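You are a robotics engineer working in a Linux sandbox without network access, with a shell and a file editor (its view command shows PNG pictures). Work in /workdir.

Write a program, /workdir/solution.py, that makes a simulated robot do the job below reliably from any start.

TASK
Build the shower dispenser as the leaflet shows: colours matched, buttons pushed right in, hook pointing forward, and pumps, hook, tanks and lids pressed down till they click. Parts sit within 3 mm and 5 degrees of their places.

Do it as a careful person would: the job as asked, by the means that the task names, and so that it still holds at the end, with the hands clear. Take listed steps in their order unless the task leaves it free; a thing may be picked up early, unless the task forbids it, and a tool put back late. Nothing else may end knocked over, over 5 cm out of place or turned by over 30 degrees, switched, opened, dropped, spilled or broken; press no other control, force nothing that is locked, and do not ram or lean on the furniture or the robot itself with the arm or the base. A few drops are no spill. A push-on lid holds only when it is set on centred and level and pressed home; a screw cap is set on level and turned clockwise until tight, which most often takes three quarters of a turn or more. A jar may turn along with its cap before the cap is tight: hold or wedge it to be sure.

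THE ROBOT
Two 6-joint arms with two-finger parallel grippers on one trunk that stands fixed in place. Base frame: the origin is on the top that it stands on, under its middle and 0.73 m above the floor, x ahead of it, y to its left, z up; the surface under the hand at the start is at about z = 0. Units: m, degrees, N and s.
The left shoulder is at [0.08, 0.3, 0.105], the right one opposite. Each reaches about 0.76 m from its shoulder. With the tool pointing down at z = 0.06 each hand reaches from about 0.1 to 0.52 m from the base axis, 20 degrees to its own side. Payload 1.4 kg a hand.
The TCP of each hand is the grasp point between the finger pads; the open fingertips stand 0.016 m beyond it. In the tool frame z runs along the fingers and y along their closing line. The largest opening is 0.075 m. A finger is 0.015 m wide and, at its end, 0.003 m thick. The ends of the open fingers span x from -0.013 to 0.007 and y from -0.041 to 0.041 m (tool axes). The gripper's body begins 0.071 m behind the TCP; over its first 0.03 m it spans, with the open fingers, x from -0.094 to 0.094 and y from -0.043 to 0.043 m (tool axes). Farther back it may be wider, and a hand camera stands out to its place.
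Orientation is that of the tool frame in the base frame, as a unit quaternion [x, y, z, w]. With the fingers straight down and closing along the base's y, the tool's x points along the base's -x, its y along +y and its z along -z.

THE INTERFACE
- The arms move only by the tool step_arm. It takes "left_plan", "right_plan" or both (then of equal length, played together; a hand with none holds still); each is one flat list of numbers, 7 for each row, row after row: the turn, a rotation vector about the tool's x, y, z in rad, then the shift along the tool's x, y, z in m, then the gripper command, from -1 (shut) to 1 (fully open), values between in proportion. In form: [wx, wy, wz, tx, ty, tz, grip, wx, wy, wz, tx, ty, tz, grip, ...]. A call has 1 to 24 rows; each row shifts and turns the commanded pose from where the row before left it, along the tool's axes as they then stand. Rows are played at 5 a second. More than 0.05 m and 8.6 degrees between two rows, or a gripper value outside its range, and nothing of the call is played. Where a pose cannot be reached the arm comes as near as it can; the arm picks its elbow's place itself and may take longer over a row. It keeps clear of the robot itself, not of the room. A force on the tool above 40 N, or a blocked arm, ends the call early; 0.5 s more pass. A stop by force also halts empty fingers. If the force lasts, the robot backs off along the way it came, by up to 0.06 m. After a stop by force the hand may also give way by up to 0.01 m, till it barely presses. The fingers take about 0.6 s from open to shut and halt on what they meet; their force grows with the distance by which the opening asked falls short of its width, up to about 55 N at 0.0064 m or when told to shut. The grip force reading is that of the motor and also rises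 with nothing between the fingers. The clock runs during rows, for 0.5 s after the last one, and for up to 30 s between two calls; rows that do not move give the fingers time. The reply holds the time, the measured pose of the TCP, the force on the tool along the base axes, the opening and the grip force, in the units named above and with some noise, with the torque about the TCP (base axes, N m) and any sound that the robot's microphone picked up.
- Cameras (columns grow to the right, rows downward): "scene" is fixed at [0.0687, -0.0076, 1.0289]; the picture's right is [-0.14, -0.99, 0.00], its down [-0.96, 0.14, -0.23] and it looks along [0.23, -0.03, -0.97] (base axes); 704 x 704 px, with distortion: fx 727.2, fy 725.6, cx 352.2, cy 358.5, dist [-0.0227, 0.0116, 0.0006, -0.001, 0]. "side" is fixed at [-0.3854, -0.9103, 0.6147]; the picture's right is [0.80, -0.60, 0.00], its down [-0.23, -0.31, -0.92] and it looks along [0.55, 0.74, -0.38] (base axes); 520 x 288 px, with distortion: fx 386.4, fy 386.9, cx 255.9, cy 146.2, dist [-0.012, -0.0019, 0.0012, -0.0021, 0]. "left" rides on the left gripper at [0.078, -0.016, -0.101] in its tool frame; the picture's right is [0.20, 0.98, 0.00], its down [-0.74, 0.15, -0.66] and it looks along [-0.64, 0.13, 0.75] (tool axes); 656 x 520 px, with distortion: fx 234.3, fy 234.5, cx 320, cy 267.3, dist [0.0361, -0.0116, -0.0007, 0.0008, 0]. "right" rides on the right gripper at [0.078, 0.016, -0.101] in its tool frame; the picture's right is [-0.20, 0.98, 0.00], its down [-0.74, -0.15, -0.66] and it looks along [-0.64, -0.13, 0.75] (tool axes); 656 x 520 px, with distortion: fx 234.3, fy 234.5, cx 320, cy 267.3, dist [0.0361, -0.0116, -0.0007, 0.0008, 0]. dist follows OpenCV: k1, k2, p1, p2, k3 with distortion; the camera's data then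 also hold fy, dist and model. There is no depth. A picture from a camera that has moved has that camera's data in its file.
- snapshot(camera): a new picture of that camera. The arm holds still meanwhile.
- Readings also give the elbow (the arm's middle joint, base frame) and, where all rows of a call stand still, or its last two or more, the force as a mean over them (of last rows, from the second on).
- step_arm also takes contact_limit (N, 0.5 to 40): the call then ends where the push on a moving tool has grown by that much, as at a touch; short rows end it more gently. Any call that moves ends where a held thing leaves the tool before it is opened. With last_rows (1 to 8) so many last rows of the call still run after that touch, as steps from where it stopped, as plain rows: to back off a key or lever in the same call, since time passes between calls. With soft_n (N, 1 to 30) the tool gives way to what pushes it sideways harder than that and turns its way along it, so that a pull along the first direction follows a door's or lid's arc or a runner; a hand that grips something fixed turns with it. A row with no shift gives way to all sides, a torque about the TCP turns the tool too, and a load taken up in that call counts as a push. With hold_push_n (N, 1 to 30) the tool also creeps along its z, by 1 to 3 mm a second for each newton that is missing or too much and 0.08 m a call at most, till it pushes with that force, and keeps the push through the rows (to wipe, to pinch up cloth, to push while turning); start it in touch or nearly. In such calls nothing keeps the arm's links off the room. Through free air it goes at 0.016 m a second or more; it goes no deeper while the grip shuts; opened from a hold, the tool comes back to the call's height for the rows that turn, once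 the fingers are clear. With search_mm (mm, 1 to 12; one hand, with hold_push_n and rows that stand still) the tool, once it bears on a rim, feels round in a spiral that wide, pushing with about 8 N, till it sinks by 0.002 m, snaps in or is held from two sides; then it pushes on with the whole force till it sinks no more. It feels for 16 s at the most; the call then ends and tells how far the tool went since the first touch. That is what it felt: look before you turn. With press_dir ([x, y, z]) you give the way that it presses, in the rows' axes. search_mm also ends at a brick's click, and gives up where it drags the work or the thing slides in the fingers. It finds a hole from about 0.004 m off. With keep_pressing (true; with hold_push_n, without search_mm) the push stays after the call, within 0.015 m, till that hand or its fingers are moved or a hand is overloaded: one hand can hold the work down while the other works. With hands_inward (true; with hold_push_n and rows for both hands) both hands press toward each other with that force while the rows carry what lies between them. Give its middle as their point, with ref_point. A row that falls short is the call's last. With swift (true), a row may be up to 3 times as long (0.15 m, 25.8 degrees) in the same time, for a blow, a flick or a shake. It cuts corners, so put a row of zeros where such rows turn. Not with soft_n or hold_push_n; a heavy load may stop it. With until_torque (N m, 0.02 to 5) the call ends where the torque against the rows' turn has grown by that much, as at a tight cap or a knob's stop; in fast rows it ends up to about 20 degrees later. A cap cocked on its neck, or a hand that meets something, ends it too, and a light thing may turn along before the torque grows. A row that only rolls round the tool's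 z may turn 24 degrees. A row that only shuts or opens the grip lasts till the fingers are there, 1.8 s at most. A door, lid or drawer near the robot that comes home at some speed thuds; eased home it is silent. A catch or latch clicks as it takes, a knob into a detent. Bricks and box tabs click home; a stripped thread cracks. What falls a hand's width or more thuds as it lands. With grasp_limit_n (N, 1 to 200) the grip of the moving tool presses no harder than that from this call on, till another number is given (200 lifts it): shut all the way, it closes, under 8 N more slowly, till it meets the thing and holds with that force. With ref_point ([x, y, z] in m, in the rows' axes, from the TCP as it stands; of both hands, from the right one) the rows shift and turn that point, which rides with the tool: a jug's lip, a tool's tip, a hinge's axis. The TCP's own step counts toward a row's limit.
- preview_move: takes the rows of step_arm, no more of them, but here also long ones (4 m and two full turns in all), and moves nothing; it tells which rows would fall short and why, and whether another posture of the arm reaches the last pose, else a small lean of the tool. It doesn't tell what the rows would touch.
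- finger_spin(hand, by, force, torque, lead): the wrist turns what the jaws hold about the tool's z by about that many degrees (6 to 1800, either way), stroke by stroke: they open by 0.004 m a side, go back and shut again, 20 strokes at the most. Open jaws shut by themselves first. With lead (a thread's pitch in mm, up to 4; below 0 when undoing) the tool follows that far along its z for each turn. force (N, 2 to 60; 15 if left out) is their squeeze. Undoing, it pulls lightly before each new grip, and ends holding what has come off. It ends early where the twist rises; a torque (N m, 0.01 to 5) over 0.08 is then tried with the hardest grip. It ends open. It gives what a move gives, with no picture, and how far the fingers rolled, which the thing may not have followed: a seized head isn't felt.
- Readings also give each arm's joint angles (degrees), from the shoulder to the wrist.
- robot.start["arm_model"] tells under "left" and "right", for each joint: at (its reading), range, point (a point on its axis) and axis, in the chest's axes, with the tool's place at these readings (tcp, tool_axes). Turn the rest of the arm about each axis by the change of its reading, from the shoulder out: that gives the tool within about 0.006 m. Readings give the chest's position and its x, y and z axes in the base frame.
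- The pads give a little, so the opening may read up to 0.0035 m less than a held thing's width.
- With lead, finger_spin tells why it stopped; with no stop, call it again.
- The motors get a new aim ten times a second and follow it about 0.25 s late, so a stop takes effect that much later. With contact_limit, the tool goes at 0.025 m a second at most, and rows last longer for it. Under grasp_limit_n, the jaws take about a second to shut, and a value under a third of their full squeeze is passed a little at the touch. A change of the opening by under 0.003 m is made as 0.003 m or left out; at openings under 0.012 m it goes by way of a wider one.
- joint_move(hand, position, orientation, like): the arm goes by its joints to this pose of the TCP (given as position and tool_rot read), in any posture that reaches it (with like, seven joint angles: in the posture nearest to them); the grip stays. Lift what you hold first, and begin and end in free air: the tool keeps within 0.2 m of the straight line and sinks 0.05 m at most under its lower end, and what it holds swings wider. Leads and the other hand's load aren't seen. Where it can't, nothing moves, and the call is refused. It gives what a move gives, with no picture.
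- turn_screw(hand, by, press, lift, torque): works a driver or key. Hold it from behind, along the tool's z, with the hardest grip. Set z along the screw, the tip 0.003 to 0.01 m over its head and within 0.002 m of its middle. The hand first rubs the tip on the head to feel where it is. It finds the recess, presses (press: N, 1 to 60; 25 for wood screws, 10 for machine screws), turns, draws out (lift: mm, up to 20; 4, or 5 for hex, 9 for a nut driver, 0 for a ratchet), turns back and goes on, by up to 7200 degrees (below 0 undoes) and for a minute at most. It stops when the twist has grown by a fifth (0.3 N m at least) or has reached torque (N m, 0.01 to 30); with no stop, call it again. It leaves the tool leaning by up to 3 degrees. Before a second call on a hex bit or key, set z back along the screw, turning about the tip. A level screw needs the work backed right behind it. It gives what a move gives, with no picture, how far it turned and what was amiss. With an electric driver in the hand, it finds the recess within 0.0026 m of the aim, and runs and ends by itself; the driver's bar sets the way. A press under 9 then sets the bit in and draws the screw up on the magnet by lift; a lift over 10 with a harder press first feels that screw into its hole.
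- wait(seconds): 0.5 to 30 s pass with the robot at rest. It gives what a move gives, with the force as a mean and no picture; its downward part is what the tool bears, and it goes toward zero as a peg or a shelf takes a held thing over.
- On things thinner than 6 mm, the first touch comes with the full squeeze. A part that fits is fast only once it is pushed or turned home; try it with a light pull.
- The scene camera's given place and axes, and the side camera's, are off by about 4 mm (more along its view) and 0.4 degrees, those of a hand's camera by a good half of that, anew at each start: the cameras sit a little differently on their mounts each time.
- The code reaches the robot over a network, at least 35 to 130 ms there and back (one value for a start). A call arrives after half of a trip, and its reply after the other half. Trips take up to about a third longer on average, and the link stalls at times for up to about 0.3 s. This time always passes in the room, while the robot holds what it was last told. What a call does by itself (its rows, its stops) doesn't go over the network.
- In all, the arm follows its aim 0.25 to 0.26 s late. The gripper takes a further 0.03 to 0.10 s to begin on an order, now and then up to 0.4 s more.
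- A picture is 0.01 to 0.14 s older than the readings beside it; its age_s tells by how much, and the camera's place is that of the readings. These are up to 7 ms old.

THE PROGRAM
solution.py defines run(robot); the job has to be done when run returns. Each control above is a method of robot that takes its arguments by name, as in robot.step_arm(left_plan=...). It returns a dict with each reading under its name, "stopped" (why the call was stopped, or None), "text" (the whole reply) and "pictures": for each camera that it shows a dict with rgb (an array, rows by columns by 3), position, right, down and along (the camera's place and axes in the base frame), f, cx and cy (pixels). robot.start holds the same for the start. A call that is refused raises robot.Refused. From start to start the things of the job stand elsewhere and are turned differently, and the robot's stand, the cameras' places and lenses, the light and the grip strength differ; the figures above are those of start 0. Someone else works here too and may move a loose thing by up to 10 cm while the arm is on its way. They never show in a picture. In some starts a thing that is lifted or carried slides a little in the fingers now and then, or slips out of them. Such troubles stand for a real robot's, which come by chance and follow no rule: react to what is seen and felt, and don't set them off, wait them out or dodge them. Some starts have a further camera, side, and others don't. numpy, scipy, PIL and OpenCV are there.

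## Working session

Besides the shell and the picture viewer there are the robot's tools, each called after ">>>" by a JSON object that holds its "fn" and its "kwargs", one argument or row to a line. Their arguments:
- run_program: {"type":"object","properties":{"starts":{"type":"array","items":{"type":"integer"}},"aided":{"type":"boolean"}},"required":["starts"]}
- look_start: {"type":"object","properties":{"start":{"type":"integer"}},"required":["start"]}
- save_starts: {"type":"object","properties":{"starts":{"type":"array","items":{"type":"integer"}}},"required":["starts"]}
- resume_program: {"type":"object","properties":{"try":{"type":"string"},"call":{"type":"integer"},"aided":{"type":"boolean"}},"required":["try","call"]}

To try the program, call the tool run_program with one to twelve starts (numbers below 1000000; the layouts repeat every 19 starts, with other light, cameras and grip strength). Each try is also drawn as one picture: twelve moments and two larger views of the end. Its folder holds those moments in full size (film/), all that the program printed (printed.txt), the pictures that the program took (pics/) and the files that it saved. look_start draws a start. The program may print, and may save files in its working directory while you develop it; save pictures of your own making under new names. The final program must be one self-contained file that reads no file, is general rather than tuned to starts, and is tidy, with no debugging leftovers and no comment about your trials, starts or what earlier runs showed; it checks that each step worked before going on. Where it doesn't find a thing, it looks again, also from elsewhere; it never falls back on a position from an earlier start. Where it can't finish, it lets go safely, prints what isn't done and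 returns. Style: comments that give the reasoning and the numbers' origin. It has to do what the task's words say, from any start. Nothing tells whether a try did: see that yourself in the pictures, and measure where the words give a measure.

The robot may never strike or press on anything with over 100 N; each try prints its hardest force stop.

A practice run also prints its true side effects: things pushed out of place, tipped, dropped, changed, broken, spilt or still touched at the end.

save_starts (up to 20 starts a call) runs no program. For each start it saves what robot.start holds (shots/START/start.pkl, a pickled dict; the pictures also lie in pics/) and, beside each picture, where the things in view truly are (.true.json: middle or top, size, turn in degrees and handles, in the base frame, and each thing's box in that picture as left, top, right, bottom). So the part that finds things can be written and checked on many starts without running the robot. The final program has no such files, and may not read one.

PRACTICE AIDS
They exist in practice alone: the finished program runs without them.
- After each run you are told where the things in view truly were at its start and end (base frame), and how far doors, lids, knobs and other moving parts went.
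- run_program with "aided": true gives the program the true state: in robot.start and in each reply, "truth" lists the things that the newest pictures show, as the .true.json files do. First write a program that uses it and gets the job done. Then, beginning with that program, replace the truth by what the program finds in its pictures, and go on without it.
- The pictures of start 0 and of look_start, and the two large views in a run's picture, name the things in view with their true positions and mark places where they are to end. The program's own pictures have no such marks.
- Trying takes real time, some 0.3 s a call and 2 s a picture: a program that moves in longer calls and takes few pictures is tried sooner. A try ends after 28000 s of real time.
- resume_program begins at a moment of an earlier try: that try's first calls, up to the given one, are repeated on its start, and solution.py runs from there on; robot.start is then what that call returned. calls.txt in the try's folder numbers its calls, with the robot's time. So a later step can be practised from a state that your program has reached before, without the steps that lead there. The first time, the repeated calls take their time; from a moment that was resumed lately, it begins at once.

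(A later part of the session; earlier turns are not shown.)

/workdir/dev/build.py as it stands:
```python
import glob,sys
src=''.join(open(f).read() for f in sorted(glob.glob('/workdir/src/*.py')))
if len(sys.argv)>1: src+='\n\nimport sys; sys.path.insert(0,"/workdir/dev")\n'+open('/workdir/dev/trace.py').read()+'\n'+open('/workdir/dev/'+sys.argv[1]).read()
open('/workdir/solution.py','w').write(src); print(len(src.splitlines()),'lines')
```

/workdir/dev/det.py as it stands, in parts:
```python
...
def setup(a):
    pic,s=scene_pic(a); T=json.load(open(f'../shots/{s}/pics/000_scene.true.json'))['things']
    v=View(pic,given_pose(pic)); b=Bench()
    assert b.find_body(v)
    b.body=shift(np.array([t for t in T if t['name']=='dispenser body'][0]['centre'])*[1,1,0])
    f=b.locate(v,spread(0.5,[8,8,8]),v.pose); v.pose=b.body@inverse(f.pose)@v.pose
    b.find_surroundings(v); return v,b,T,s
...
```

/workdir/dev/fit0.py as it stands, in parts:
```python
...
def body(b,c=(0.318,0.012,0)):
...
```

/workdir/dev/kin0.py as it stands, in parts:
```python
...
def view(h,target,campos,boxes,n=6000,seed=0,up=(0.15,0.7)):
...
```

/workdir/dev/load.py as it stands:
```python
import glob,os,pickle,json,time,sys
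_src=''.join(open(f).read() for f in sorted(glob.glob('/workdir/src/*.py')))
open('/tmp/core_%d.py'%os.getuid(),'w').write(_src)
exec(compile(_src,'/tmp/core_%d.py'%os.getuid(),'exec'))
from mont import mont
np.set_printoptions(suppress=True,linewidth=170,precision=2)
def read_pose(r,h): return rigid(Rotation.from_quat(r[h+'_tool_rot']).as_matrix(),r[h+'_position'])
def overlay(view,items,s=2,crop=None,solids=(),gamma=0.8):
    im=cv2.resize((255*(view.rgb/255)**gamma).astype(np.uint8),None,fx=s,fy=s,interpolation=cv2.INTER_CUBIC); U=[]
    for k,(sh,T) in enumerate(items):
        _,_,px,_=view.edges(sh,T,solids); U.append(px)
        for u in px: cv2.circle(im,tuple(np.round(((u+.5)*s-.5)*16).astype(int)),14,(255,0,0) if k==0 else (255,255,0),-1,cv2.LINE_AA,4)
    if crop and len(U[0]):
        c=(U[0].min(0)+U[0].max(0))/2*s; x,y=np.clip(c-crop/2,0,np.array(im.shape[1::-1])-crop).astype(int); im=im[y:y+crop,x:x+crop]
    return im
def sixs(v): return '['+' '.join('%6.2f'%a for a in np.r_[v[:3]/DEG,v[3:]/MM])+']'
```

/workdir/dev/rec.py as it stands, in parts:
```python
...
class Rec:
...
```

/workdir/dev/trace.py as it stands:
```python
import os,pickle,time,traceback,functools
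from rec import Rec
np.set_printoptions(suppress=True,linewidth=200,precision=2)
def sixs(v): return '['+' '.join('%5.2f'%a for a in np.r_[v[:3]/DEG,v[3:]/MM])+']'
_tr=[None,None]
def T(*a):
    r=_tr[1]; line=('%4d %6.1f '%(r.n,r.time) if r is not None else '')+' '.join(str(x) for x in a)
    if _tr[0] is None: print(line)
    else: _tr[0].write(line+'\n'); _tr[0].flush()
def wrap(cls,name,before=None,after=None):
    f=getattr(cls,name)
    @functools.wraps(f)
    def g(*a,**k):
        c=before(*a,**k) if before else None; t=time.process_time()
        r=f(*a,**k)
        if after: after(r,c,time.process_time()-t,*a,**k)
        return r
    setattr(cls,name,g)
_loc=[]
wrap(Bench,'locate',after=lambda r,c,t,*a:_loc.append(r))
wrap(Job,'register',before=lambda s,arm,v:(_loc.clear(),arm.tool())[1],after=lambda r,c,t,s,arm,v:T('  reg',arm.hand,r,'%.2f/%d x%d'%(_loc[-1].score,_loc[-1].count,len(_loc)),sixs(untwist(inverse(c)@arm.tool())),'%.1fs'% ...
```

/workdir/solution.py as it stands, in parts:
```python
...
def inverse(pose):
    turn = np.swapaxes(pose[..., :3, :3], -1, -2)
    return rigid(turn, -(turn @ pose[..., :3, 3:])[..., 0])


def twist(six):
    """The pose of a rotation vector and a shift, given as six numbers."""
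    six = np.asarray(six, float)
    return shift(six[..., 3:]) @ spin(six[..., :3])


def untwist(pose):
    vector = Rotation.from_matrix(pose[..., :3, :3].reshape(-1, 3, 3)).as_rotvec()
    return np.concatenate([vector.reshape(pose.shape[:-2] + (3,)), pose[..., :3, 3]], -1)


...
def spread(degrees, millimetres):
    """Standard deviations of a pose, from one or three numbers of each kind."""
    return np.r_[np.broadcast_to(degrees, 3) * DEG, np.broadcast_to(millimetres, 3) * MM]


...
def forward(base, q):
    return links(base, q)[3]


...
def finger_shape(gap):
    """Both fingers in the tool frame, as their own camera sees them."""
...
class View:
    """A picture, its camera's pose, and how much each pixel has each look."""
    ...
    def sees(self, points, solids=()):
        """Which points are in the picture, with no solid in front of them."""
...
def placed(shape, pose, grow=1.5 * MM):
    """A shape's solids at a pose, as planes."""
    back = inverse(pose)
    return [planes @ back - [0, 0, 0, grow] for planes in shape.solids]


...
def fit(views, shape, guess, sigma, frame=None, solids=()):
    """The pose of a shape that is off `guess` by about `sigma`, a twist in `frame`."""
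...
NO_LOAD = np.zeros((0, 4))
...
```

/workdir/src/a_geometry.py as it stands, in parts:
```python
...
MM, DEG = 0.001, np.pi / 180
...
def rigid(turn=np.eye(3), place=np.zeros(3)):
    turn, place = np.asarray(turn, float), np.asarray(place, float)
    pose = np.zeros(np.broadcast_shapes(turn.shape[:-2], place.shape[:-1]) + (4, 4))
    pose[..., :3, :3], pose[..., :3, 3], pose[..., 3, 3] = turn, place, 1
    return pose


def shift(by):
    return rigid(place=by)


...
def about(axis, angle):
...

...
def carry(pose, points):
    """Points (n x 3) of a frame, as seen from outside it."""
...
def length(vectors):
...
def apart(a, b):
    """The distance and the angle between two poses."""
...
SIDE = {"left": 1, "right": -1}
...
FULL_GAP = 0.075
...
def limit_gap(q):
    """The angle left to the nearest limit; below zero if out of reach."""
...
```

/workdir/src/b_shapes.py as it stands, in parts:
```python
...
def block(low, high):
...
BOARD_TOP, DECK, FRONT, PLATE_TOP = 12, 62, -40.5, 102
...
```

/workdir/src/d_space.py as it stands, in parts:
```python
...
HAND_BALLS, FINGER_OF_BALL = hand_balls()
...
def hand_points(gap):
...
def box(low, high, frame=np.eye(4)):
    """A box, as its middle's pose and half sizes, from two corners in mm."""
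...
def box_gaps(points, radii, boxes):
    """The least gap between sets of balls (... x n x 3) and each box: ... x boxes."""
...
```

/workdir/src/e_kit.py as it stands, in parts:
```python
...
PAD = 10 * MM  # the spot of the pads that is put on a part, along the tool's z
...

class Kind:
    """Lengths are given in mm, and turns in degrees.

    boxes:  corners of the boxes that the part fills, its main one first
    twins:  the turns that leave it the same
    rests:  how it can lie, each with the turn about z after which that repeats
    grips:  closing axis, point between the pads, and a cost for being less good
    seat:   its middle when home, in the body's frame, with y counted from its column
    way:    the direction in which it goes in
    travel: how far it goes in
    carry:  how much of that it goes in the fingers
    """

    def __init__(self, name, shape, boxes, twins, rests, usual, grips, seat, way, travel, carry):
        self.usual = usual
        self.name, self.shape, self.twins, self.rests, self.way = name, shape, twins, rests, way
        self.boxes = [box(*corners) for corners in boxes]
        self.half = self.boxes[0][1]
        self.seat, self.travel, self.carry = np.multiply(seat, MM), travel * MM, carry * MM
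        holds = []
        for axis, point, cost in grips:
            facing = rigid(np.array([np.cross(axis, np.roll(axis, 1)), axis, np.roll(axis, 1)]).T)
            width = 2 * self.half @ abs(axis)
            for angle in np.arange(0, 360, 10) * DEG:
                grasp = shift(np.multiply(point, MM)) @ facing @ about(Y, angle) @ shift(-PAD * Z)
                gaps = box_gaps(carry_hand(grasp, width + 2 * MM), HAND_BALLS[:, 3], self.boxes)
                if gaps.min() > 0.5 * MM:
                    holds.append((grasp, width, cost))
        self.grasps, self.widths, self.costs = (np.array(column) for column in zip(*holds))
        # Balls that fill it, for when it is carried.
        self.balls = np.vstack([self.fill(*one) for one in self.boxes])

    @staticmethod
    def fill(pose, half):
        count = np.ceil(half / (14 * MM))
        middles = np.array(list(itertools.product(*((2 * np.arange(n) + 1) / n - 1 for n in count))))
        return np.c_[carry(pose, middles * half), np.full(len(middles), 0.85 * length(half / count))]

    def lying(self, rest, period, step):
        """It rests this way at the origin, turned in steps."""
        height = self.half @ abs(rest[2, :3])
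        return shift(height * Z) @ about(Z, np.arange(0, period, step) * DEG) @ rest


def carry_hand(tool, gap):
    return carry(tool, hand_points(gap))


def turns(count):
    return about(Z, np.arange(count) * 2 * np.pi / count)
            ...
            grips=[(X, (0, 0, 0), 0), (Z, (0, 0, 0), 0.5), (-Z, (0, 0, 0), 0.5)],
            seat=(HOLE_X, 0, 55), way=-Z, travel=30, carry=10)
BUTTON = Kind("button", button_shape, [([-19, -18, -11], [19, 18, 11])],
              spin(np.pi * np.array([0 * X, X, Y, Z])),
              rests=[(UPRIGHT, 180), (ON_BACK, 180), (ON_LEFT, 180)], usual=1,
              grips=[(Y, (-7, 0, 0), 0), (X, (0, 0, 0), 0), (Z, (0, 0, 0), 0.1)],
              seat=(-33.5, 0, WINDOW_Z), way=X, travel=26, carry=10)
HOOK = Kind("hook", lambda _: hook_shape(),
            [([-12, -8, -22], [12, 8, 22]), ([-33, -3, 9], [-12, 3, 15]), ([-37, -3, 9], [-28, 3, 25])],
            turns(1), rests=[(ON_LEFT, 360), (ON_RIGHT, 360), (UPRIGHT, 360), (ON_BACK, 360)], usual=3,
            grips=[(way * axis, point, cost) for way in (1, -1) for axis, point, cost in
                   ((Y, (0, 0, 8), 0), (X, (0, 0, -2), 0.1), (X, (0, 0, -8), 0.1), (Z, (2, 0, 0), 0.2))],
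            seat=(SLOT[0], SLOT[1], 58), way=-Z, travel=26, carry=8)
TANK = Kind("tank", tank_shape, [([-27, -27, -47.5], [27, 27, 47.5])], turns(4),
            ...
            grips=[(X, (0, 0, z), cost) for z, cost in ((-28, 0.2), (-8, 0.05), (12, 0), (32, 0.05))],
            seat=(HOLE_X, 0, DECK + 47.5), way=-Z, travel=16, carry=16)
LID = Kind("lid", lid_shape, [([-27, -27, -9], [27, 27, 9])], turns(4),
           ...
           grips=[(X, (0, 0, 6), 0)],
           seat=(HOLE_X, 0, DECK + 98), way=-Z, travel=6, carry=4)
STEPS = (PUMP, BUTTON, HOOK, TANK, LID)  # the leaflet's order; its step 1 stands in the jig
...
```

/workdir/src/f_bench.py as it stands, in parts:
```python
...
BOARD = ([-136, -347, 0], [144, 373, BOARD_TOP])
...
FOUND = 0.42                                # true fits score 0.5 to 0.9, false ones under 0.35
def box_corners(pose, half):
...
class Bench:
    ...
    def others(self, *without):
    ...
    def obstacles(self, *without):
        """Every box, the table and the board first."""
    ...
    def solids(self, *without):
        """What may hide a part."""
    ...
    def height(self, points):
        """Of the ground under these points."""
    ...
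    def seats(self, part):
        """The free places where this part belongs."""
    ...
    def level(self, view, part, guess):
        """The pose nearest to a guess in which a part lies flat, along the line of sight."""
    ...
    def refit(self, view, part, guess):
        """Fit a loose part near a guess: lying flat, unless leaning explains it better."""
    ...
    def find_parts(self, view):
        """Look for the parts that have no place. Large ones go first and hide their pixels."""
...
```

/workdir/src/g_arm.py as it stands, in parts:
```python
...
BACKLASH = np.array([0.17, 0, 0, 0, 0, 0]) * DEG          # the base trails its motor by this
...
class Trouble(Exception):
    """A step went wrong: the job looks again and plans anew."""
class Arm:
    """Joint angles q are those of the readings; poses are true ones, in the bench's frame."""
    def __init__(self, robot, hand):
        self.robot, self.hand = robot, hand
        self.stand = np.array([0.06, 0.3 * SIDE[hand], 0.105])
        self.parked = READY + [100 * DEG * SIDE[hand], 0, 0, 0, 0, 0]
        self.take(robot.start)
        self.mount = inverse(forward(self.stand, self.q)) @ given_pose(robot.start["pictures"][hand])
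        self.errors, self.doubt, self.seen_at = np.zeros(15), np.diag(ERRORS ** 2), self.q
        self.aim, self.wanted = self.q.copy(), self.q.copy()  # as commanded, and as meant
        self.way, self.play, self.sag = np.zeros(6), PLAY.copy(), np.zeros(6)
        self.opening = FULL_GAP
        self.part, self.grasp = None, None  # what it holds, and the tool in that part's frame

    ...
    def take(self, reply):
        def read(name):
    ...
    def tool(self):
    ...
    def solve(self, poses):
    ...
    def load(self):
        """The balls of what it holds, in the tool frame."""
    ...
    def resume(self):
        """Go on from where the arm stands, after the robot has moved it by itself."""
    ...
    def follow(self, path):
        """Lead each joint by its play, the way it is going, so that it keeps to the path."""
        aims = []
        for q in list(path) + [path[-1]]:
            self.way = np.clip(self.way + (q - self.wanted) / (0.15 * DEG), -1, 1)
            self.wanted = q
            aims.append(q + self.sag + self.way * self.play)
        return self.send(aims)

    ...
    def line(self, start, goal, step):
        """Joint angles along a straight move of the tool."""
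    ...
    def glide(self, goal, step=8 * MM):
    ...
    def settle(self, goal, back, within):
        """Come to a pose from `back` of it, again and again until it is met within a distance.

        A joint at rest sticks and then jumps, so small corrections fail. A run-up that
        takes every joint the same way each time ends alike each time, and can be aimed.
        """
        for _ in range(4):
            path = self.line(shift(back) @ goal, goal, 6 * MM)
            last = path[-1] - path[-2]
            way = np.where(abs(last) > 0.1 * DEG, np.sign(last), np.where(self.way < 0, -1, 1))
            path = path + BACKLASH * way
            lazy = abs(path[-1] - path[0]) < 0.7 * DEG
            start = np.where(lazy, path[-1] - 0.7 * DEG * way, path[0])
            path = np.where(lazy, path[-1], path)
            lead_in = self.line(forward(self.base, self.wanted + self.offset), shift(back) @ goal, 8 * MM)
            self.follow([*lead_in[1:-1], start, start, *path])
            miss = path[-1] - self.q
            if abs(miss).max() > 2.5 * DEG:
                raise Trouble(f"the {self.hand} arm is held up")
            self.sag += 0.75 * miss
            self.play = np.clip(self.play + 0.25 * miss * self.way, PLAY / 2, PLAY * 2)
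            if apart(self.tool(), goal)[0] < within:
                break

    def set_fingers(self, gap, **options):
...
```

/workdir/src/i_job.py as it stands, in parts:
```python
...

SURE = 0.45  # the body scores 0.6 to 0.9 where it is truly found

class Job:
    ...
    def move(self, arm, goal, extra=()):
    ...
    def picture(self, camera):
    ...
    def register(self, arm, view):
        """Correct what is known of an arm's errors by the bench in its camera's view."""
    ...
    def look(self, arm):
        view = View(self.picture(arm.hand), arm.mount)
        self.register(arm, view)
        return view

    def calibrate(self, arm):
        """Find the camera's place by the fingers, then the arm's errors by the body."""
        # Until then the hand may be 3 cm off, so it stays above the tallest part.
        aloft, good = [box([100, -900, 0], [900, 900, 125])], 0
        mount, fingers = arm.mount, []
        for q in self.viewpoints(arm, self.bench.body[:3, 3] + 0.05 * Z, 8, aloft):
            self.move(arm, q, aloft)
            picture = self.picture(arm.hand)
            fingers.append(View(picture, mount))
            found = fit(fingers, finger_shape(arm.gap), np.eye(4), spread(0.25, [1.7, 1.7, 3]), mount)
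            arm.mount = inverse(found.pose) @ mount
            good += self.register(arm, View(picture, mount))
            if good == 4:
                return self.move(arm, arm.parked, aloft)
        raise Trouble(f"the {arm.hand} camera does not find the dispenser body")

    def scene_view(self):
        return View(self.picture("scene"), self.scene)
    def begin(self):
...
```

```bash
cd /workdir; python3 - <<'E'
p='src/g_arm.py'; s=open(p).read()
s=s.replace("aims.append(q + self.sag + self.way * self.play)","aims.append(q + self.sag + self.way * (self.play + BACKLASH))")
s=s.replace("            path = path + BACKLASH * way\n","")
s=s.replace("            miss = path[-1] - self.q\n","            miss = path[-1] + BACKLASH * self.way - self.q\n")
s=s.replace("self.aim, self.wanted = self.q.copy(), self.q.copy()\n\n    def follow","self.aim, self.wanted, self.sag = self.q.copy(), self.q.copy(), np.zeros(6)\n\n    def follow")
open(p,'w').write(s)

p='src/e_kit.py'; s=open(p).read()
a=s.index('class Kind'); b=s.index('    @staticmethod')
s=s[:a]+'''class Kind:
    """Lengths are given in mm, and turns in degrees.

    boxes:  corners of the boxes that the part fills, its main one first
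    twins:  the turns that leave it the same
    rests:  how it can lie, each with the turn about z after which that repeats
    usual:  how many of these, from the first, it is usually found in
    grips:  closing axis, point between the pads, and a cost for being less good
    seat:   its middle when home, in the body's frame, with y counted from its column
    way:    the direction in which it goes in
    travel: how far it goes in
    carry:  how much of that it goes in the fingers
    lead:   the points by which it comes, counted back from where it enters
    """

    def __init__(self, name, shape, boxes, twins, rests, usual, grips, seat, way, travel, carry, lead):
        self.name, self.shape, self.twins, self.rests, self.usual = name, shape, twins, rests, usual
        self.boxes = [box(*corners) for corners in boxes]
        self.half, self.way = self.boxes[0][1], way
        self.seat, self.lead = np.multiply(seat, MM), np.multiply(lead, MM)
        self.travel, self.carry = travel * MM, carry * MM
        self.balls = np.vstack([self.fill(*one) for one in self.boxes])
        holds, known = [], np.zeros((0, 4, 4))
        for axis, point, cost in grips:
            facing = rigid(np.array([np.cross(axis, np.roll(axis, 1)), axis, np.roll(axis, 1)]).T)
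            width = 2 * self.half @ abs(axis)
            for angle in np.arange(0, 360, 10) * DEG:
                grasp = shift(np.multiply(point, MM)) @ facing @ about(Y, angle) @ shift(-PAD * Z)
                gaps = box_gaps(carry(grasp, hand_points(width + 2 * MM)), HAND_BALLS[:, 3], self.boxes)
                if gaps.min() > 0.5 * MM and (abs(known - grasp).max((1, 2)) > 1e-4).all():
                    holds.append((grasp, width, cost))
                    known = np.vstack([known, twins @ grasp])
        self.grasps, self.widths, self.costs = (np.array(column) for column in zip(*holds))

'''+s[b:]
s=s.replace('''def carry_hand(tool, gap):
    return carry(tool, hand_points(gap))


''','')
s=s.replace("    def fill(pose, half):\n",'    def fill(pose, half):\n        """Balls that fill a box."""\n')
s=s.replace("way=-Z, travel=30, carry=10)","way=-Z, travel=30, carry=10, lead=[(0, 0, 25)])")
s=s.replace("way=X, travel=26, carry=10)","way=X, travel=26, carry=10, lead=[(-25, 0, 0), (-28, 0, 15)])")
s=s.replace("way=-Z, travel=26, carry=8)","way=-Z, travel=26, carry=8, lead=[(0, 0, 25)])")
s=s.replace("way=-Z, travel=16, carry=16)","way=-Z, travel=16, carry=16, lead=[(-12, 0, 8), (-65, 0, 12)])")
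s=s.replace("way=-Z, travel=6, carry=4)","way=-Z, travel=6, carry=4, lead=[(0, 0, 22)])")
open(p,'w').write(s)
E
cat > src/h_plan.py <<'E'


# --------------------------------------------------------------------------
# Planning: which hand takes a part how, and whether it is set down on the way.
# --------------------------------------------------------------------------

OPENING = 7 * MM  # the least by which the fingers open beyond a part
REGRASP = 1.5     # the cost of setting a part down; a plain, roomy grasp costs about 0.3
TIPS = block([-7, -3, 16], [6, 3, 16]) * MM  # corners of the shut fingers' end


def effort(arm, tools, path, gap, boxes):
    """What it costs to take each tool pose through shifts (steps x poses x 3); inf if it can't be."""
    q = arm.solve(shift(path) @ tools)
    margin, cost = limit_gap(q).min(0), np.full(len(tools), np.inf)
    ok = margin > 2 * DEG
    if ok.any():
        gaps = arm.gaps(q[:, ok], np.broadcast_to(gap, ok.shape)[ok], boxes).min(0)
        # The ground's height is surer than the places of things, so it may come nearer.
        ground, things = gaps[:, :2].min(1), gaps[:, 2:].min(1)
        lean = np.arccos(np.clip(-tools[ok, 2, 2], -1, 1))
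        total = (2 * np.exp(-margin[ok] / (6 * DEG)) + 0.6 * (lean / (60 * DEG)) ** 2
                 + 1.5 * np.exp(-abs(ground) / (2 * MM)) + 3 * np.exp(-abs(things) / (3 * MM)))
        cost[ok] = np.where(np.minimum(ground, things) > 0.3 * MM, total, np.inf)
    return cost


def nearby(boxes, point):
    """The ground, and the boxes that a hand at this point, or its arm, could touch."""
    gaps = box_gaps(point[None], 0, boxes)
    return [one for k, (one, gap) in enumerate(zip(boxes, gaps))
            if k < 2 or gap < 0.16 or box_corners(*one)[:, 2].max() > 0.09]


class Station:
    """A pose in which a part is taken up or let go: on the ground, or part way into a seat."""

    def __init__(self, kind, pose, boxes, seated=False):
        self.kind, self.seat, self.pose = kind, None, pose
        self.out, self.lead = Z, np.zeros((0, 3))
        self.ahead = 0 if seated else np.inf  # the cost that is still to come after it
        if seated:
            self.seat, self.out = pose, -pose[:3, :3] @ kind.way
            self.pose = shift(self.out * (kind.travel - kind.carry)) @ pose
            self.lead = self.out * kind.carry + kind.lead @ pose[:3, :3].T
        self.boxes = nearby(boxes, pose[:3, 3])

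    def clear(self, tools):
        """How far a tool must draw back for its fingertips to be 25 mm clear of the part."""
        top = max((box_corners(self.pose @ pose, half) @ self.out).max() for pose, half in self.kind.boxes)
        return np.maximum(top - (carry(tools, TIPS) @ self.out).min(-1) + 25 * MM, 35 * MM)

    def options(self, arm, grasps, widths):
        """Tool poses and their costs, for each grasp and each twin of the part's pose."""
        tools = self.pose @ self.kind.twins @ grasps[:, None]
        # No finger gets under a part, so the fingers close within 20 degrees of level.
        some = (abs(tools[..., 2, 1]) < 0.35) & (tools[..., 2, 2] < 0.1)
        cost = np.full(some.shape, np.inf)
        if some.any():
            back = np.linspace(0, self.clear(tools[some]), 4)[..., None] * self.out
            path = np.vstack([back, self.lead[:, None] + 0 * back[:1]])
            gap = np.broadcast_to(widths[:, None] + OPENING, some.shape)[some]
            cost[some] = effort(arm, tools[some], path, gap, self.boxes)
        return tools, cost

    def costs(self, arms):
        """For each arm and each of the kind's grasps."""
        return np.array([self.options(arm, self.kind.grasps, self.kind.widths)[1].min(1) for arm in arms])

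    def opening(self, arm, tool, width):
        """The gap that leaves the fingers as much room inside as outside, up to 12 mm."""
        q = arm.solve(shift(np.linspace(0, self.clear(tool), 4)[:, None] * self.out) @ tool)
        gaps = np.minimum(width + np.arange(OPENING, 25 * MM, MM), FULL_GAP)
        outside = arm.gaps(q[:, None] + np.zeros((len(gaps), 6)), gaps, self.boxes)
        sound = outside[..., :2].min((0, 2)) > outside[:, 0, :2].min() - 0.5 * MM
        return gaps[(np.minimum(outside[..., 2:].min((0, 2)), (gaps - width) / 2) * sound).argmax()]


class Plan:
    """The cheapest ways for a part to its seat, straight or by free places on the board."""

    def __init__(self, bench, arms, part):
        self.bench, self.arms, self.part, self.kind = bench, arms, part, part.kind
        boxes = bench.obstacles(part)
        self.seats = [Station(self.kind, seat, boxes, True) for seat in bench.seats(part)]
        self.stages = []
        # For each arm and grasp, the cost from holding the part to having it seated.
        self.held = np.min([seat.costs(arms) for seat in self.seats], 0)

    def places(self):
        """Poses in which the part may lie on the board, at the eight roomiest spots."""
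        boxes, balls = self.bench.obstacles(self.part)[2:], self.kind.balls
        grid = np.mgrid[-110:125:10, -320:350:10, 20:21].reshape(3, -1).T
        edge = np.minimum(grid - BOARD[0], BOARD[1] - grid)[:, :2].min(1) * MM
        spots = carry(self.bench.body, grid * MM)
        room = np.minimum(box_gaps(spots[:, None], 0, boxes).min(-1), edge + 20 * MM)
        for _ in range(8):
            spot = spots[room.argmax()]
            room[length(spots - spot) < 0.09] = 0
            for rest, period in self.kind.rests:
                for pose in shift([*spot[:2], BOARD_TOP * MM]) @ self.kind.lying(rest, period, 30):
                    middles = carry(pose, balls[:, :3])
                    if self.bench.height(middles).all() and box_gaps(middles, balls[:, 3], boxes).min() > 8 * MM:
                        yield pose

    def widen(self):
        """Also allow for setting the part down, up to three times."""
        if self.stages:
            return
        boxes = self.bench.obstacles(self.part)
        self.stages = [Station(self.kind, pose, boxes) for pose in self.places()]
        costs = np.array([stage.costs(self.arms) for stage in self.stages]).reshape(-1, *self.held.shape)
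        for _ in range(3):
            ahead = REGRASP + (costs + self.kind.costs + self.held).min((1, 2))
            self.held = np.minimum(self.held, (costs + ahead[:, None, None]).min(0, initial=np.inf))
        for stage, cost in zip(self.stages, ahead):
            stage.ahead = cost

    def pick(self, boxes=None, near=None):
        """The best way to take the part: cost, arm, tool pose, grasp number and station."""
        here = Station(self.kind, self.part.pose, boxes or self.bench.obstacles(self.part))
        tools, costs = (np.array(column) for column in zip(*[
            here.options(arm, self.kind.grasps, self.kind.widths) for arm in self.arms]))
        if near is not None:  # a hand that is there already is worth something
            turn = apart(near.tool(), tools[self.arms.index(near)])[1]
            costs[self.arms.index(near)] -= 0.6 * (turn < 15 * DEG)
        if (costs.min(2) + self.held).min() > REGRASP + 1:
            self.widen()
        costs = costs + (self.kind.costs + self.held)[..., None]
        best = np.unravel_index(costs.argmin(), costs.shape)
        return costs[best], self.arms[best[0]], tools[best], best[1], here

    def place(self, arm):
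        """Where the part goes, as it truly lies in the hand: a station and the part's pose there."""
        for _ in range(2):
            choices = [(station, station.options(arm, arm.grasp[None], np.array([arm.width]))[1][0])
                       for station in self.seats + self.stages]
            station, costs = min(choices, key=lambda one: one[1].min() + min(one[0].ahead, 50))
            if np.isfinite(costs.min()):
                return station, station.pose @ self.kind.twins[costs.argmin()]
            self.widen()
        raise Trouble(f"there is no place for the {self.part.name}")


def press_pose(arm, part, spot, way, boxes):
    """The best pose for the shut fingertips to push on a spot, and its cost."""
    yaw, lean, roll = np.mgrid[0:360:20, 0:90:10, 0:360:30].reshape(3, -1) * DEG
    tools = about(Z, yaw) @ about(Y, np.pi - lean) @ about(Z, roll - yaw)
    slant = np.arccos(np.clip(tools[:, :3, 2] @ way, -1, 1))
    tools, slant = tools[slant < 50 * DEG], slant[slant < 50 * DEG]
    # The corner or edge of the tips that leads is put on the spot.
    corners = carry(tools, TIPS)
    depth = corners @ way
    weight = np.exp((depth - depth.max(1, keepdims=True)) / (0.7 * MM))
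    leading = (corners * weight[..., None]).sum(1) / weight.sum(1, keepdims=True)
    tools = shift(spot - leading - way * (depth.max(1) - leading @ way)[:, None]) @ tools
    stroke = part.kind.travel - part.kind.carry
    path = np.array([-25 * MM, 0, stroke])[:, None, None] * way + np.zeros((len(tools), 3))
    cost = effort(arm, tools, path, 0, nearby(boxes, spot)) + 1.5 * (slant / (45 * DEG)) ** 2
    return cost.min(), tools[cost.argmin()]
E
cd dev; cat > t23.py <<'E'
from det import *
class Fake:
    start=pickle.load(open('../shots/0/start.pkl','rb'))
arms=[Arm(Fake,h) for h in SIDE]
print({k.name:len(k.grasps) for k in STEPS})
for a in sys.argv[1:]:
    fn='/tmp/bench_%s.pkl'%a.split('/')[-1]
    v,b,T,s=setup(a)
    if os.path.exists(fn):
        for p,P in zip(b.parts,pickle.load(open(fn,'rb'))): p.pose=P
    else: b.find_parts(v); pickle.dump([p.pose for p in b.parts],open(fn,'wb'))
    print(a,b.body[:2,3])
    for kind in STEPS:
        for p in sorted([p for p in b.parts if p.kind is kind],key=lambda p:p.colour!='pink'):
            o=[]; t=time.time()
            for it in range(4):
                if p.pose is None: o.append('missing'); break
                plan=Plan(b,arms,p); c,arm,tool,j,here=plan.pick()
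                if not np.isfinite(c): o.append('NOWAY'); break
                arm.grasp,arm.width=kind.grasps[j],kind.widths[j]; st,pose=plan.place(arm); t2=pose@arm.grasp
                o.append('%.1f %s w%.0f lean %.0f->%.0f%s'%(c,arm.hand[0],arm.width*1e3,np.arccos(-tool[2,2])/DEG,np.arccos(-t2[2,2])/DEG,'xy'[int(abs(t2[1,1])>.7)] if st.seat is not None else ' stage(%.2f %.2f up%s)'%(*pose[:2,3],np.rint(pose[2,:3]).astype(int))))
                p.pose=pose
                if st.seat is not None: break
            seat=st.seat if st.seat is not None and o[-1][0] not in 'mN' else b.seats(p)[0]
            p.pose=p.seat=seat; way=seat[:3,:3]@kind.way
            spot=seat[:3,3]-way*(abs(kind.way)@kind.half+kind.travel-kind.carry)
            pr=[press_pose(arm,p,spot,way,b.obstacles(p)) for arm in arms]
            print('  %-13s'%p.name,' | '.join(o),'   press',' '.join('%.1f/%.0f'%(c,np.arccos(t[:3,2]@way)/DEG) for c,t in pr),'%.1fs'%(time.time()-t))
E
python3 t23.py ../runs/007_start{19,21} ../runs/006_start6
```

```text
Traceback (most recent call last):
  File "/workdir/dev/t23.py", line 1, in <module>
    from det import *
  File "/workdir/dev/det.py", line 1, in <module>
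    from load import *
  File "/workdir/dev/load.py", line 4, in <module>
    exec(compile(_src,'/tmp/core_%d.py'%os.getuid(),'exec'))
    ~~~~^^^^^^^^^^^^^^^^^^^^^^^^^^^^^^^^^^^^^^^^^^^^^^^^^^^^
  File "/tmp/core_1000.py", line 744, in <module>
    PUMP = Kind("pump", lambda _: pump_shape(), [([-12, -12, -23], [12, 12, 23])], turns(24),
  File "/tmp/core_1000.py", line 721, in __init__
    gaps = box_gaps(carry(grasp, hand_points(width + 2 * MM)), HAND_BALLS[:, 3], self.boxes)
                    ~~~~~^^^^^^^^^^^^^^^^^^^^^^^^^^^^^^^^^^^^
TypeError: 'int' object is not callable
```

```bash
cd /workdir; sed -i 's/travel, carry, lead/travel, carried, lead/; s/self.travel, self.carry = travel \* MM, carry \* MM/self.travel, self.carried = travel * MM, carried * MM/; s/, carry=/, carried=/; s/    carry:  how much/    carried: how much/' src/e_kit.py; sed -i 's/kind\.carry\b/kind.carried/g' src/h_plan.py dev/t23.py; cd dev; python3 t23.py ../runs/007_start{19,21} ../runs/006_start6
```

```text
{'pump': 42, 'button': 72, 'hook': 222, 'tank': 127, 'lid': 36}
../runs/007_start19 [0.32 0.01]
  pump          4.0 l w24 lean 15->nan stage(0.22 0.14 up[ 0 -1  0]) | 1.5 l w24 lean 30->60y    press 0.3/10 0.2/10 1.1s
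  pump          3.1 r w24 lean 40->50y    press 0.2/10 0.3/10 1.0s
  pump          3.8 l w24 lean 0->nan stage(0.22 0.14 up[0 1 0]) | 1.5 l w24 lean 30->60x    press 0.2/10 0.4/20 1.0s
  pink button   1.2 r w36 lean 40->40y    press 1.8/40 1.7/40 0.0s
  blue button   1.7 r w36 lean 0->0y    press 1.7/40 1.7/40 0.0s
  green button  1.2 l w36 lean 18->20y    press 1.7/40 1.8/40 0.0s
  hook          NOWAY    press 0.4/20 0.2/10 1.6s
  pink tank     0.5 l w54 lean 30->30y    press 0.5/20 0.5/20 0.0s
  blue tank     2.8 r w54 lean 0->0 stage(0.24 -0.18 up[ 0 -1  0]) | 0.9 r w54 lean 40->50x    press 0.4/20 0.7/20 0.8s
  green tank    2.9 l w54 lean 30->30 stage(0.24 -0.18 up[ 0 -1  0]) | 0.9 r w54 lean 40->50x    press 0.5/20 0.4/20 0.9s
  pink lid      1.0 r w54 lean 28->40x    press 0.6/20 0.6/20 0.0s
  blue lid      1.3 l w54 lean 40->40x    press 0.5/20 0.9/20 0.0s
  green lid     1.1 r w54 lean 30->30x    press 0.7/20 0.6/20 0.0s
../runs/007_start21 [0.32 0.01]
  pump          2.5 l w24 lean 40->50y    press 0.3/10 0.2/10 0.9s
  pump          1.9 l w24 lean 20->70y    press 0.2/10 0.3/10 0.1s
  pump          1.8 r w24 lean 19->70y    press 0.2/10 0.4/20 0.1s
  pink button   1.4 r w36 lean 30->30y    press 1.8/40 1.7/40 0.0s
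  blue button   0.6 r w36 lean 3->20y    press 1.7/40 1.7/40 0.0s
  green button  1.1 l w36 lean 10->10y    press 1.7/40 1.8/40 0.0s
  hook          NOWAY    press 0.4/20 0.2/10 1.6s
  pink tank     2.7 l w54 lean 30->30 stage(0.24 -0.18 up[0 1 0]) | 0.8 r w54 lean 40->50y    press 0.5/20 0.5/20 0.8s
  blue tank     3.0 r w54 lean 20->20 stage(0.24 -0.18 up[0 1 0]) | 1.3 l w54 lean 30->60x    press 0.4/20 0.7/20 0.9s
  green tank    2.8 l w54 lean 30->30 stage(0.24 -0.18 up[0 1 0]) | 0.8 r w54 lean 40->50x    press 0.5/20 0.4/20 1.0s
  pink lid      1.1 r w54 lean 30->30x    press 0.6/20 0.6/20 0.0s
  blue lid      1.2 l w54 lean 40->40x    press 0.5/20 0.9/20 0.0s
  green lid     1.1 r w54 lean 30->30x    press 0.7/20 0.6/20 0.0s
../runs/006_start6 [0.27 0.06]
  pump          3.6 l w24 lean 10->10 stage(0.17 0.01 up[ 0 -1  0]) | 1.7 l w24 lean 50->40y    press 0.2/10 0.3/10 1.1s
  pump          3.8 l w24 lean 20->20 stage(0.17 0.01 up[0 1 0]) | 1.7 r w24 lean 50->40y    press 0.2/10 0.2/10 1.1s
  pump          1.6 r w24 lean 33->60y    press 0.2/10 0.4/20 0.1s
  pink button   2.5 l w38 lean 0->0 stage(0.17 0.01 up[ 0  0 -1]) | 0.6 r w36 lean 0->0y    press 2.0/44 3.6/50 0.9s
  blue button   NOWAY    press 2.2/44 2.2/50 0.8s
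  green button  4.1 r w36 lean 40->40 stage(0.17 0.01 up[0 0 1]) | 0.9 l w36 lean 0->0y    press inf/50 inf/50 0.9s
  hook          0.3 r w16 lean 20->20y    press 0.2/10 0.2/10 0.0s
  pink tank     1.3 l w54 lean 30->60x    press 0.5/20 0.5/20 0.0s
  blue tank     1.9 l w54 lean 30->60x    press 0.5/20 0.8/20 0.0s
  green tank    2.8 l w54 lean 30->30 stage(0.19 -0.13 up[0 1 0]) | 0.9 r w54 lean 30->60x    press 0.4/20 0.4/20 1.0s
  pink lid      1.0 r w54 lean 30->30x    press 0.6/20 0.7/20 0.0s
  blue lid      1.4 l w54 lean 40->40x    press 0.6/20 0.9/30 0.0s
  green lid     1.0 r w54 lean 30->30x    press 0.6/20 0.6/20 0.0s/workdir/dev/t23.py:21: RuntimeWarning: invalid value encountered in arccos
  o.append('%.1f %s w%.0f lean %.0f->%.0f%s'%(c,arm.hand[0],arm.width*1e3,np.arccos(-tool[2,2])/DEG,np.arccos(-t2[2,2])/DEG,'xy'[int(abs(t2[1,1])>.7)] if st.seat is not None else ' stage(%.2f %.2f up%s)'%(*pose[:2,3],np.rint(pose[2,:3]).astype(int))))
```

```bash
cd /workdir; python3 - <<'E'
p='src/e_kit.py'; s=open(p).read()
s=s.replace("((Y, (0, 0, 8), 0), (X, (0, 0, -2), 0.1), (X, (0, 0, -8), 0.1), (Z, (2, 0, 0), 0.2))]","((Y, (0, 0, 8), 0), (X, (0, 3, -3), 0.1), (X, (0, -3, -3), 0.1), (Z, (2, 0, 0), 0.2))]")
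open(p,'w').write(s)
p='src/f_bench.py'; s=open(p).read()
s+='''
    def review(self, view, close):
        """Check the loose parts in plain sight. Returns those that are nowhere in this view."""
        doubtful = {}
        for part in [part for part in self.others() if part.seat is None]:
            sight = view.sees(carry(part.pose, part.shape.points), self.solids(part)).mean()
            if sight < 0.6 or close and length(part.pose[:3, 3] - view.pose[:3, 3]) > 0.28:
                continue
            # Only from close by can a button's 38 mm be told from its 36 mm.
            guesses = turns(4)[:2 if close and part.kind is BUTTON else 1]
            found = max((self.refit(view, part, part.pose @ turn) for turn in guesses),
                        key=lambda one: one.score)
            part.debug = found.score
            if found.score < FOUND:
                doubtful[part], part.pose = part.pose, None
            elif close or apart(found.pose, part.pose)[0] > 5 * MM:
                part.pose = found.pose
        self.find_parts(view)
        lost = [part for part in doubtful if part.pose is None]
        for part in lost:
            part.pose = doubtful[part]
        return lost
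'''
open(p,'w').write(s)
p='src/g_arm.py'; s=open(p).read()
s=s.replace("        self.part, self.grasp = None, None  # what it holds, and the tool in that part's frame","        # What it holds, how wide that is, and the tool's pose in that part's frame.\n        self.part, self.width, self.grasp = None, None, None")
open(p,'w').write(s)
p='src/i_job.py'; s=open(p).read()
s=s.replace("SURE = 0.45","SQUEEZE = 35  # N\nSURE = 0.45")
s=s.replace('''        view = View(self.picture(arm.hand), arm.mount)
        self.register(arm, view)
        return view
''','''        view = View(self.picture(arm.hand), arm.mount)
        if arm.part is not None:
            self.find_in_hand(arm, view)
        self.register(arm, view)
        return view

    def find_in_hand(self, arm, view):
        """Between flat pads a part can only slide, and turn about the closing line."""
        view.pose, view.solids = arm.mount, placed(finger_shape(arm.gap), np.eye(4))
        best = None
        for sigma in [spread([1, 3, 1], [1.5, 0.5, 1.5])] + [spread([2, 12, 2], [6, 0.5, 6])] * 4:
            guess = inverse(arm.grasp) if best is None else best.pose
            found = fit([view], arm.part.shape, guess, sigma, shift(PAD * Z))
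            if best is None or found.score > best.score + 0.05:
                best = found
            if best.score > SURE + 0.05:
                break
        self.debug = best
        if best.score > 0.3:
            arm.grasp = inverse(best.pose)
''')
s+='''
    def park(self, but=None):
        for arm in self.arms:
            if arm is not but and abs(arm.wanted - arm.parked).max() > DEG:
                self.move(arm, arm.parked)

    def survey(self):
        self.park()
        self.bench.review(self.scene_view(), False)

    # ----- Taking and putting

    def hover(self, arm, station, tool, load=NO_LOAD):
        """How far over a pose the arm has room to come and go."""
        heights = station.clear(tool) + np.arange(0, 0.1, 0.01)
        q = arm.solve(shift(heights[:, None] * station.out) @ tool)
        within = np.minimum.accumulate(limit_gap(q)) > 2 * DEG
        within[0] = True
        room = arm.gaps(q[within], arm.opening, station.boxes, load).min(-1)
        return heights[np.minimum(room, 20 * MM).argmax()]

    def fetch(self, plan):
        """Bring a hand over the part, look again, and plan again until the hand is in place."""
        part, arm = plan.part, None
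        for looks in range(5):
            cost, chosen, tool, number, here = plan.pick(near=arm)
            if not np.isfinite(cost):
                raise Trouble(f"there is no way to take the {part.name}")
            width = part.kind.widths[number]
            far, turn = apart(shift(here.clear(tool) * Z) @ tool, chosen.tool())
            aside = length((tool[:3, 3] - chosen.tool()[:3, 3])[:2])
            if chosen is arm and aside < 15 * MM and turn < 15 * DEG:
                break
            arm = chosen
            self.park(but=arm)
            arm.opening = here.opening(arm, tool, width)
            self.move(arm, arm.solve(shift(self.hover(arm, here, tool) * Z) @ tool))
            if part in self.bench.review(self.look(arm), True):
                part.pose = None
                raise Trouble(f"the {part.name} is not where it was")
        else:
            raise Trouble(f"the {part.name} looks different each time")

        arm.opening = here.opening(arm, tool, width)
        arm.settle(shift((here.clear(tool) - 15 * MM) * Z) @ tool, 15 * MM * Z, MM)
        arm.glide(tool, 6 * MM)
        miss = untwist(inverse(tool) @ arm.tool())
        arm.set_fingers(0, grasp_limit_n=SQUEEZE)
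        arm.set_fingers(0)
        if not -5 * MM < arm.gap - width < 2 * MM:
            arm.set_fingers(here.opening(arm, tool, width))
            arm.glide(shift(here.clear(tool) * Z) @ tool)
            raise Trouble(f"the fingers did not close on the {part.name}")
        # The pads centre and square the part, so only the rest of the miss stays.
        arm.grasp = inverse(part.pose) @ tool @ twist(miss * [0, 1, 0, 1, 0, 1])
        arm.part, arm.width, part.held, part.pose = part, width, True, None
        arm.glide(shift(self.hover(arm, here, tool, arm.load()) * Z) @ tool)
        self.look(arm)
        return arm

    def let_go(self, arm, station):
        part, tool = arm.part, arm.tool()
        part.pose, part.held, arm.part = tool @ inverse(arm.grasp), False, None
        aimed = forward(arm.base, arm.wanted + arm.offset)
        arm.set_fingers(arm.width + OPENING)
        arm.opening = station.opening(arm, tool, arm.width)
        arm.glide(shift(self.hover(arm, station, tool) * station.out) @ aimed, 6 * MM)

    def set_down(self, arm, station, pose):
        part, tool = arm.part, pose @ arm.grasp
        self.move(arm, arm.solve(shift(self.hover(arm, station, tool, arm.load()) * Z) @ tool))
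        self.look(arm)
        tool = pose @ arm.grasp
        arm.settle(shift(8 * MM * Z) @ tool, 15 * MM * Z, MM)
        arm.glide(shift(-MM * Z) @ tool, 3 * MM)
        self.let_go(arm, station)
        part.pose = pose

    def insert(self, arm, station, pose):
        part, kind = arm.part, arm.part.kind
        gate = shift(station.out * (kind.carried + 3 * MM)) @ pose
        self.move(arm, arm.solve(shift(station.lead[-1]) @ pose @ arm.grasp))
        self.look(arm)
        for lead in station.lead[-2::-1]:
            arm.glide(shift(lead) @ pose @ arm.grasp)
        back = station.lead[0] - station.out * (kind.carried + 3 * MM)
        for _ in range(3):
            arm.settle(gate @ arm.grasp, back * 14 * MM / length(back), 0.5 * MM)
            self.look(arm)
            far, turn = apart(arm.tool() @ inverse(arm.grasp), gate)
            if far < 0.8 * MM and turn < 1.5 * DEG:
                break
        self.push_in(arm, station, pose)
'''
open(p,'w').write(s)
E
cat >> dev/trace.py <<'E'
def true_of(p,P):
    """the true entry nearest to pose P, with its centre in the program's frame"""
    R=_tr[1]
    if R is None or not R.truth: return None
    nm={'pump':'pump unit','hook':'flannel hook'}.get(p.kind.name)
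    c=[t for t in R.truth if t['name']==nm or (p.colour and t['name'].startswith(p.colour) and t['name'].endswith(p.kind.name))]
    B=[t for t in R.start['truth'] if t['name']=='dispenser body'][0]['centre']
    ctr=carry(inverse(_job[0].bench.body)@P,np.array([[-0.0125,0,0.0015]])*(p.kind is HOOK))[0]
    c=[(np.array(t['centre'])-[B[0],B[1],0],t) for t in c]
    if not c: return None
    x,t=min(c,key=lambda a:length(a[0]-ctr))
    return 'true %s tilt %s yaw %s, est-true %s'%(np.round(x/MM),t['tilt'],t['yaw'],np.round((ctr-x)/MM,1))
_job=[None]
def rel(P): return sixs(untwist(inverse(_job[0].bench.body)@P))
def pstr(P): P=inverse(_job[0].bench.body)@P; return '%s up%s'%(np.round(P[:3,3]/MM),np.round(P[2,:3],2))
wrap(Job,'find_in_hand',before=lambda s,arm,v:arm.grasp,after=lambda r,c,t,s,arm,v:T('  hand %.2f/%d'%(s.debug.score,s.debug.count),sixs(untwist(shift(-PAD*Z)@inverse(arm.grasp)@c@shift(PAD*Z))),'gap %.1f'%(arm.gap/MM)))
wrap(Job,'look',after=lambda r,c,t,s,arm:arm.part is not None and T('   ',true_of(arm.part,arm.tool()@inverse(arm.grasp))))
wrap(Arm,'settle',before=lambda s,*a:_tr[1].n,after=lambda r,c,t,s,g,b,w:T('  settle x%d'%(_tr[1].n-c),sixs(untwist(inverse(g)@s.tool())),'sag',s.sag/DEG))
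wrap(Arm,'glide',after=lambda r,c,t,s,g,*a:T('  glide',(s.tool()[:3,3]-g[:3,3])/MM,'F',s.force))
wrap(Arm,'set_fingers',after=lambda r,c,t,s,g,**k:T('  fingers %.1f -> %.1f'%(g/MM,s.gap/MM),r[s.hand+'_grip_force']))
wrap(Plan,'pick',after=lambda r,c,t,s,*a,**k:T(' pick',s.part.name,pstr(s.part.pose),'cost %.1f'%r[0],r[1].hand,'lean %.0f'%(np.arccos(np.clip(-r[2][2,2],-1,1))/DEG),'w%.0f'%(s.kind.widths[r[3]]/MM),'%.1fs'%t,true_of(s.part,s.part.pose)))
wrap(Plan,'place',after=lambda r,c,t,s,arm:T(' place','SEAT' if r[0].seat is not None else 'stage',pstr(r[1]),'lean %.0f'%(np.arccos(np.clip(-(r[1]@arm.grasp)[2,2],-1,1))/DEG)))
wrap(Bench,'review',after=lambda r,c,t,s,v,close:T('  review',close,'lost',[p.name for p in r],'missing',[p.name for p in s.parts if p.pose is None and not p.held],'%.1fs'%t))
def odd(r):
    return ' | '.join(l for l in r['text'].split('\n') if not l.startswith(('time','left_','right_','chest','left joints','right joints','truth')))
wrap(Arm,'take',after=lambda r,c,t,s,rep:odd(rep) and _tr[1] is not None and T('  TEXT',odd(rep)[:400]))
def save_state(job):
    R=job.robot; parts=job.bench.parts
    st=dict(scene=job.scene,rng=job.rng,bench={k:v for k,v in vars(job.bench).items() if k!='parts'},
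        parts=[{k:v for k,v in vars(p).items() if k not in('kind','shape','debug')} for p in parts],
        arms=[{k:(parts.index(v) if k=='part' and v is not None else v) for k,v in vars(a).items() if k!='robot'} for a in job.arms],start=R.start.get('truth'),start0=getattr(R,'start0',None))
    pickle.dump(st,open('state_%d.pkl'%(R.n+getattr(R,'n0',0)),'wb'))
def load_state(R,path):
    st=pickle.load(open(path,'rb')); job=Job.__new__(Job); job.robot=R; job.bench=Bench(); job.scene=st['scene']; job.rng=st['rng']
    vars(job.bench).update(st['bench'])
    for p,d in zip(job.bench.parts,st['parts']): vars(p).update(d)
    job.arms=[]
    for d in st['arms']:
        a=Arm.__new__(Arm); vars(a).update(d); a.robot=R
        if a.part is not None: a.part=job.bench.parts[a.part]
        job.arms.append(a)
    R.start=dict(R.start,truth=st['start']); R.n0=int(path.split('_')[-1][:-4]); _job[0]=job
    return job
E
cat > dev/x2.py <<'E'
def push_in(self,arm,station,pose):
    part=arm.part; kind=part.kind
    T(' gate',sixs(untwist(inverse(shift(station.out*(kind.carried+3*MM))@pose)@arm.tool()@inverse(arm.grasp))))
    save_state(self)
    arm.glide(shift(station.out*(kind.carried-4*MM))@pose@arm.grasp,2*MM)
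    arm.glide(pose@arm.grasp,2*MM)
    self.look(arm)
    self.let_go(arm,station); part.seat=station.seat
    v=self.look(arm); T(' after release',true_of(part,part.pose))
    save_state(self)
    way=-station.out; spot=station.seat[:3,3]-way*(abs(kind.way)@kind.half+kind.travel-kind.carried)
    cost,tool=press_pose(arm,part,spot,way,self.boxes(arm,part)); T(' press cost',cost,'slant',np.arccos(tool[:3,2]@way)/DEG)
    arm.set_fingers(0,grasp_limit_n=15)
    self.move(arm,arm.solve(shift(-25*MM*way)@tool)); self.look(arm)
    arm.settle(shift(-5*MM*way)@tool,-15*MM*way,MM); save_state(self)
    for F in (4,10,16,22,30):
        r=self.robot.step_arm(**{arm.hand+'_plan':[0,0,0,0,0,0,-1]*12},hold_push_n=F,press_dir=(tool[:3,:3].T@way).tolist()); arm.take(r)
        T('  push',F,(arm.tool()[:3,3]-tool[:3,3])/MM,arm.force,r['stopped'])
    r=self.robot.wait(seconds=1); arm.take(r); T('  wait',(arm.tool()[:3,3]-tool[:3,3])/MM,arm.force)
    arm.resume(); arm.glide(shift(-30*MM*way)@tool); arm.set_fingers(0.05); self.look(arm); part.pose=station.seat; T(' after press',true_of(part,part.pose)); part.home=True
Job.push_in=push_in
def run(robot):
    R=Rec(robot); _tr[:]=[open('trace.txt','w'),R]; job=_job[0]=Job(R)
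    try:
        job.begin()
        for kind in STEPS[:2]:
            for it in range(6):
                job.survey(); save_state(job)
                todo=[p for p in job.bench.parts if p.kind is kind and p.seat is None and p.pose is not None]
                if len(todo)<3: break
                plan=min([Plan(job.bench,job.arms,p) for p in todo],key=lambda pl:pl.pick()[0])
                arm=job.fetch(plan); st,pose=plan.place(arm)
                (job.set_down if st.seat is None else job.insert)(arm,st,pose)
    except Exception: T(traceback.format_exc()); print('failed')
E
python3 dev/build.py x2.py; python3 -c "
import solution"
```

```text
1678 lines
```

>>> {"fn": "run_program", "kwargs": {
  "starts": [21],
  "aided": true
}}

```text
start 21: the program ran to its end; ended at 116 s after 38 calls; force stops 0; side effects: none; picture: runs/008_start21/film.png
truly, at the start (base frame, m): blue push button middle [0.274, -0.345, 0.019], turned 6.0 degrees; pink push button middle [0.234, 0.187, 0.023], turned -90.0 degrees; green push button middle [0.237, 0.285, 0.023], turned -90.0 degrees; pump unit middle [0.293, 0.221, 0.024], turned -171.0 degrees; blue shampoo tank middle [0.432, -0.167, 0.039], turned -2.0 degrees; blue tank lid middle [0.322, 0.33, 0.021], turned -90.0 degrees; pump unit middle [0.333, 0.265, 0.024], turned -88.0 degrees; pink conditioner tank middle [0.448, 0.263, 0.039], turned -11.0 degrees; pink tank lid middle [0.412, -0.275, 0.021], turned -90.0 degrees; pump unit middle [0.426, -0.351, 0.017], turned -142.0 degrees; green body wash tank middle [0.412, 0.158, 0.039], turned -44.0 degrees; green tank lid middle [0.325, -0.235, 0.021], turned 149.0 degrees; flannel hook middle [0.254, -0.186, 0.02], turned -158.0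 degrees; small yellow t-shirt middle [0.407, 0.529, 0.028], its own corners (two of the hem, then the upper outer ends) [[0.344, 0.547, 0.002], [0.373, 0.46, 0.002], [0.403, 0.433, 0.001], [0.363, 0.611, 0.001]], the middle of its top edge [0.507, 0.508, 0.002], 20% lying open; brown work board middle [0.322, 0.025, 0.01], turned -90.0 degrees; dispenser body middle [0.318, 0.012, 0.057], turned -90.0 degrees
truly, at the end (base frame, m): blue push button middle [0.274, -0.345, 0.019], turned 6.0 degrees; pink push button middle [0.234, 0.187, 0.023], turned -90.0 degrees; green push button middle [0.237, 0.285, 0.023], turned -90.0 degrees; pump unit middle [0.293, 0.221, 0.024], turned -171.0 degrees; blue shampoo tank middle [0.432, -0.167, 0.039], turned -2.0 degrees; blue tank lid middle [0.322, 0.33, 0.021], turned -90.0 degrees; pump unit middle [0.333, 0.265, 0.024], turned -88.0 degrees; pink conditioner tank middle [0.448, 0.263, 0.039], turned -11.0 degrees; pink tank lid middle [0.412, -0.275, 0.021], turned -90.0 degrees; pump unit middle [0.426, -0.351, 0.017], turned -142.0 degrees; green body wash tank middle [0.412, 0.158, 0.039], turned -44.0 degrees; green tank lid middle [0.325, -0.235, 0.021], turned 149.0 degrees; flannel hook middle [0.254, -0.186, 0.02], turned -158.0 degrees
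failed
```

```bash
cd /workdir; tail -n +9 runs/008_start21/trace.txt
```

```text
  38  115.8   review False lost [] missing [] 7.6s
  38  115.8 Traceback (most recent call last):
  File "solution.py", line 1672, in run
    job.survey(); save_state(job)
                  ~~~~~~~~~~^^^^^
  File "solution.py", line 1632, in save_state
    pickle.dump(st,open('state_%d.pkl'%(R.n+getattr(R,'n0',0)),'wb'))
                                        ~~~^~~~~~~~~~~~~~~~~~
TypeError: unsupported operand type(s) for +: 'int' and 'function'
```

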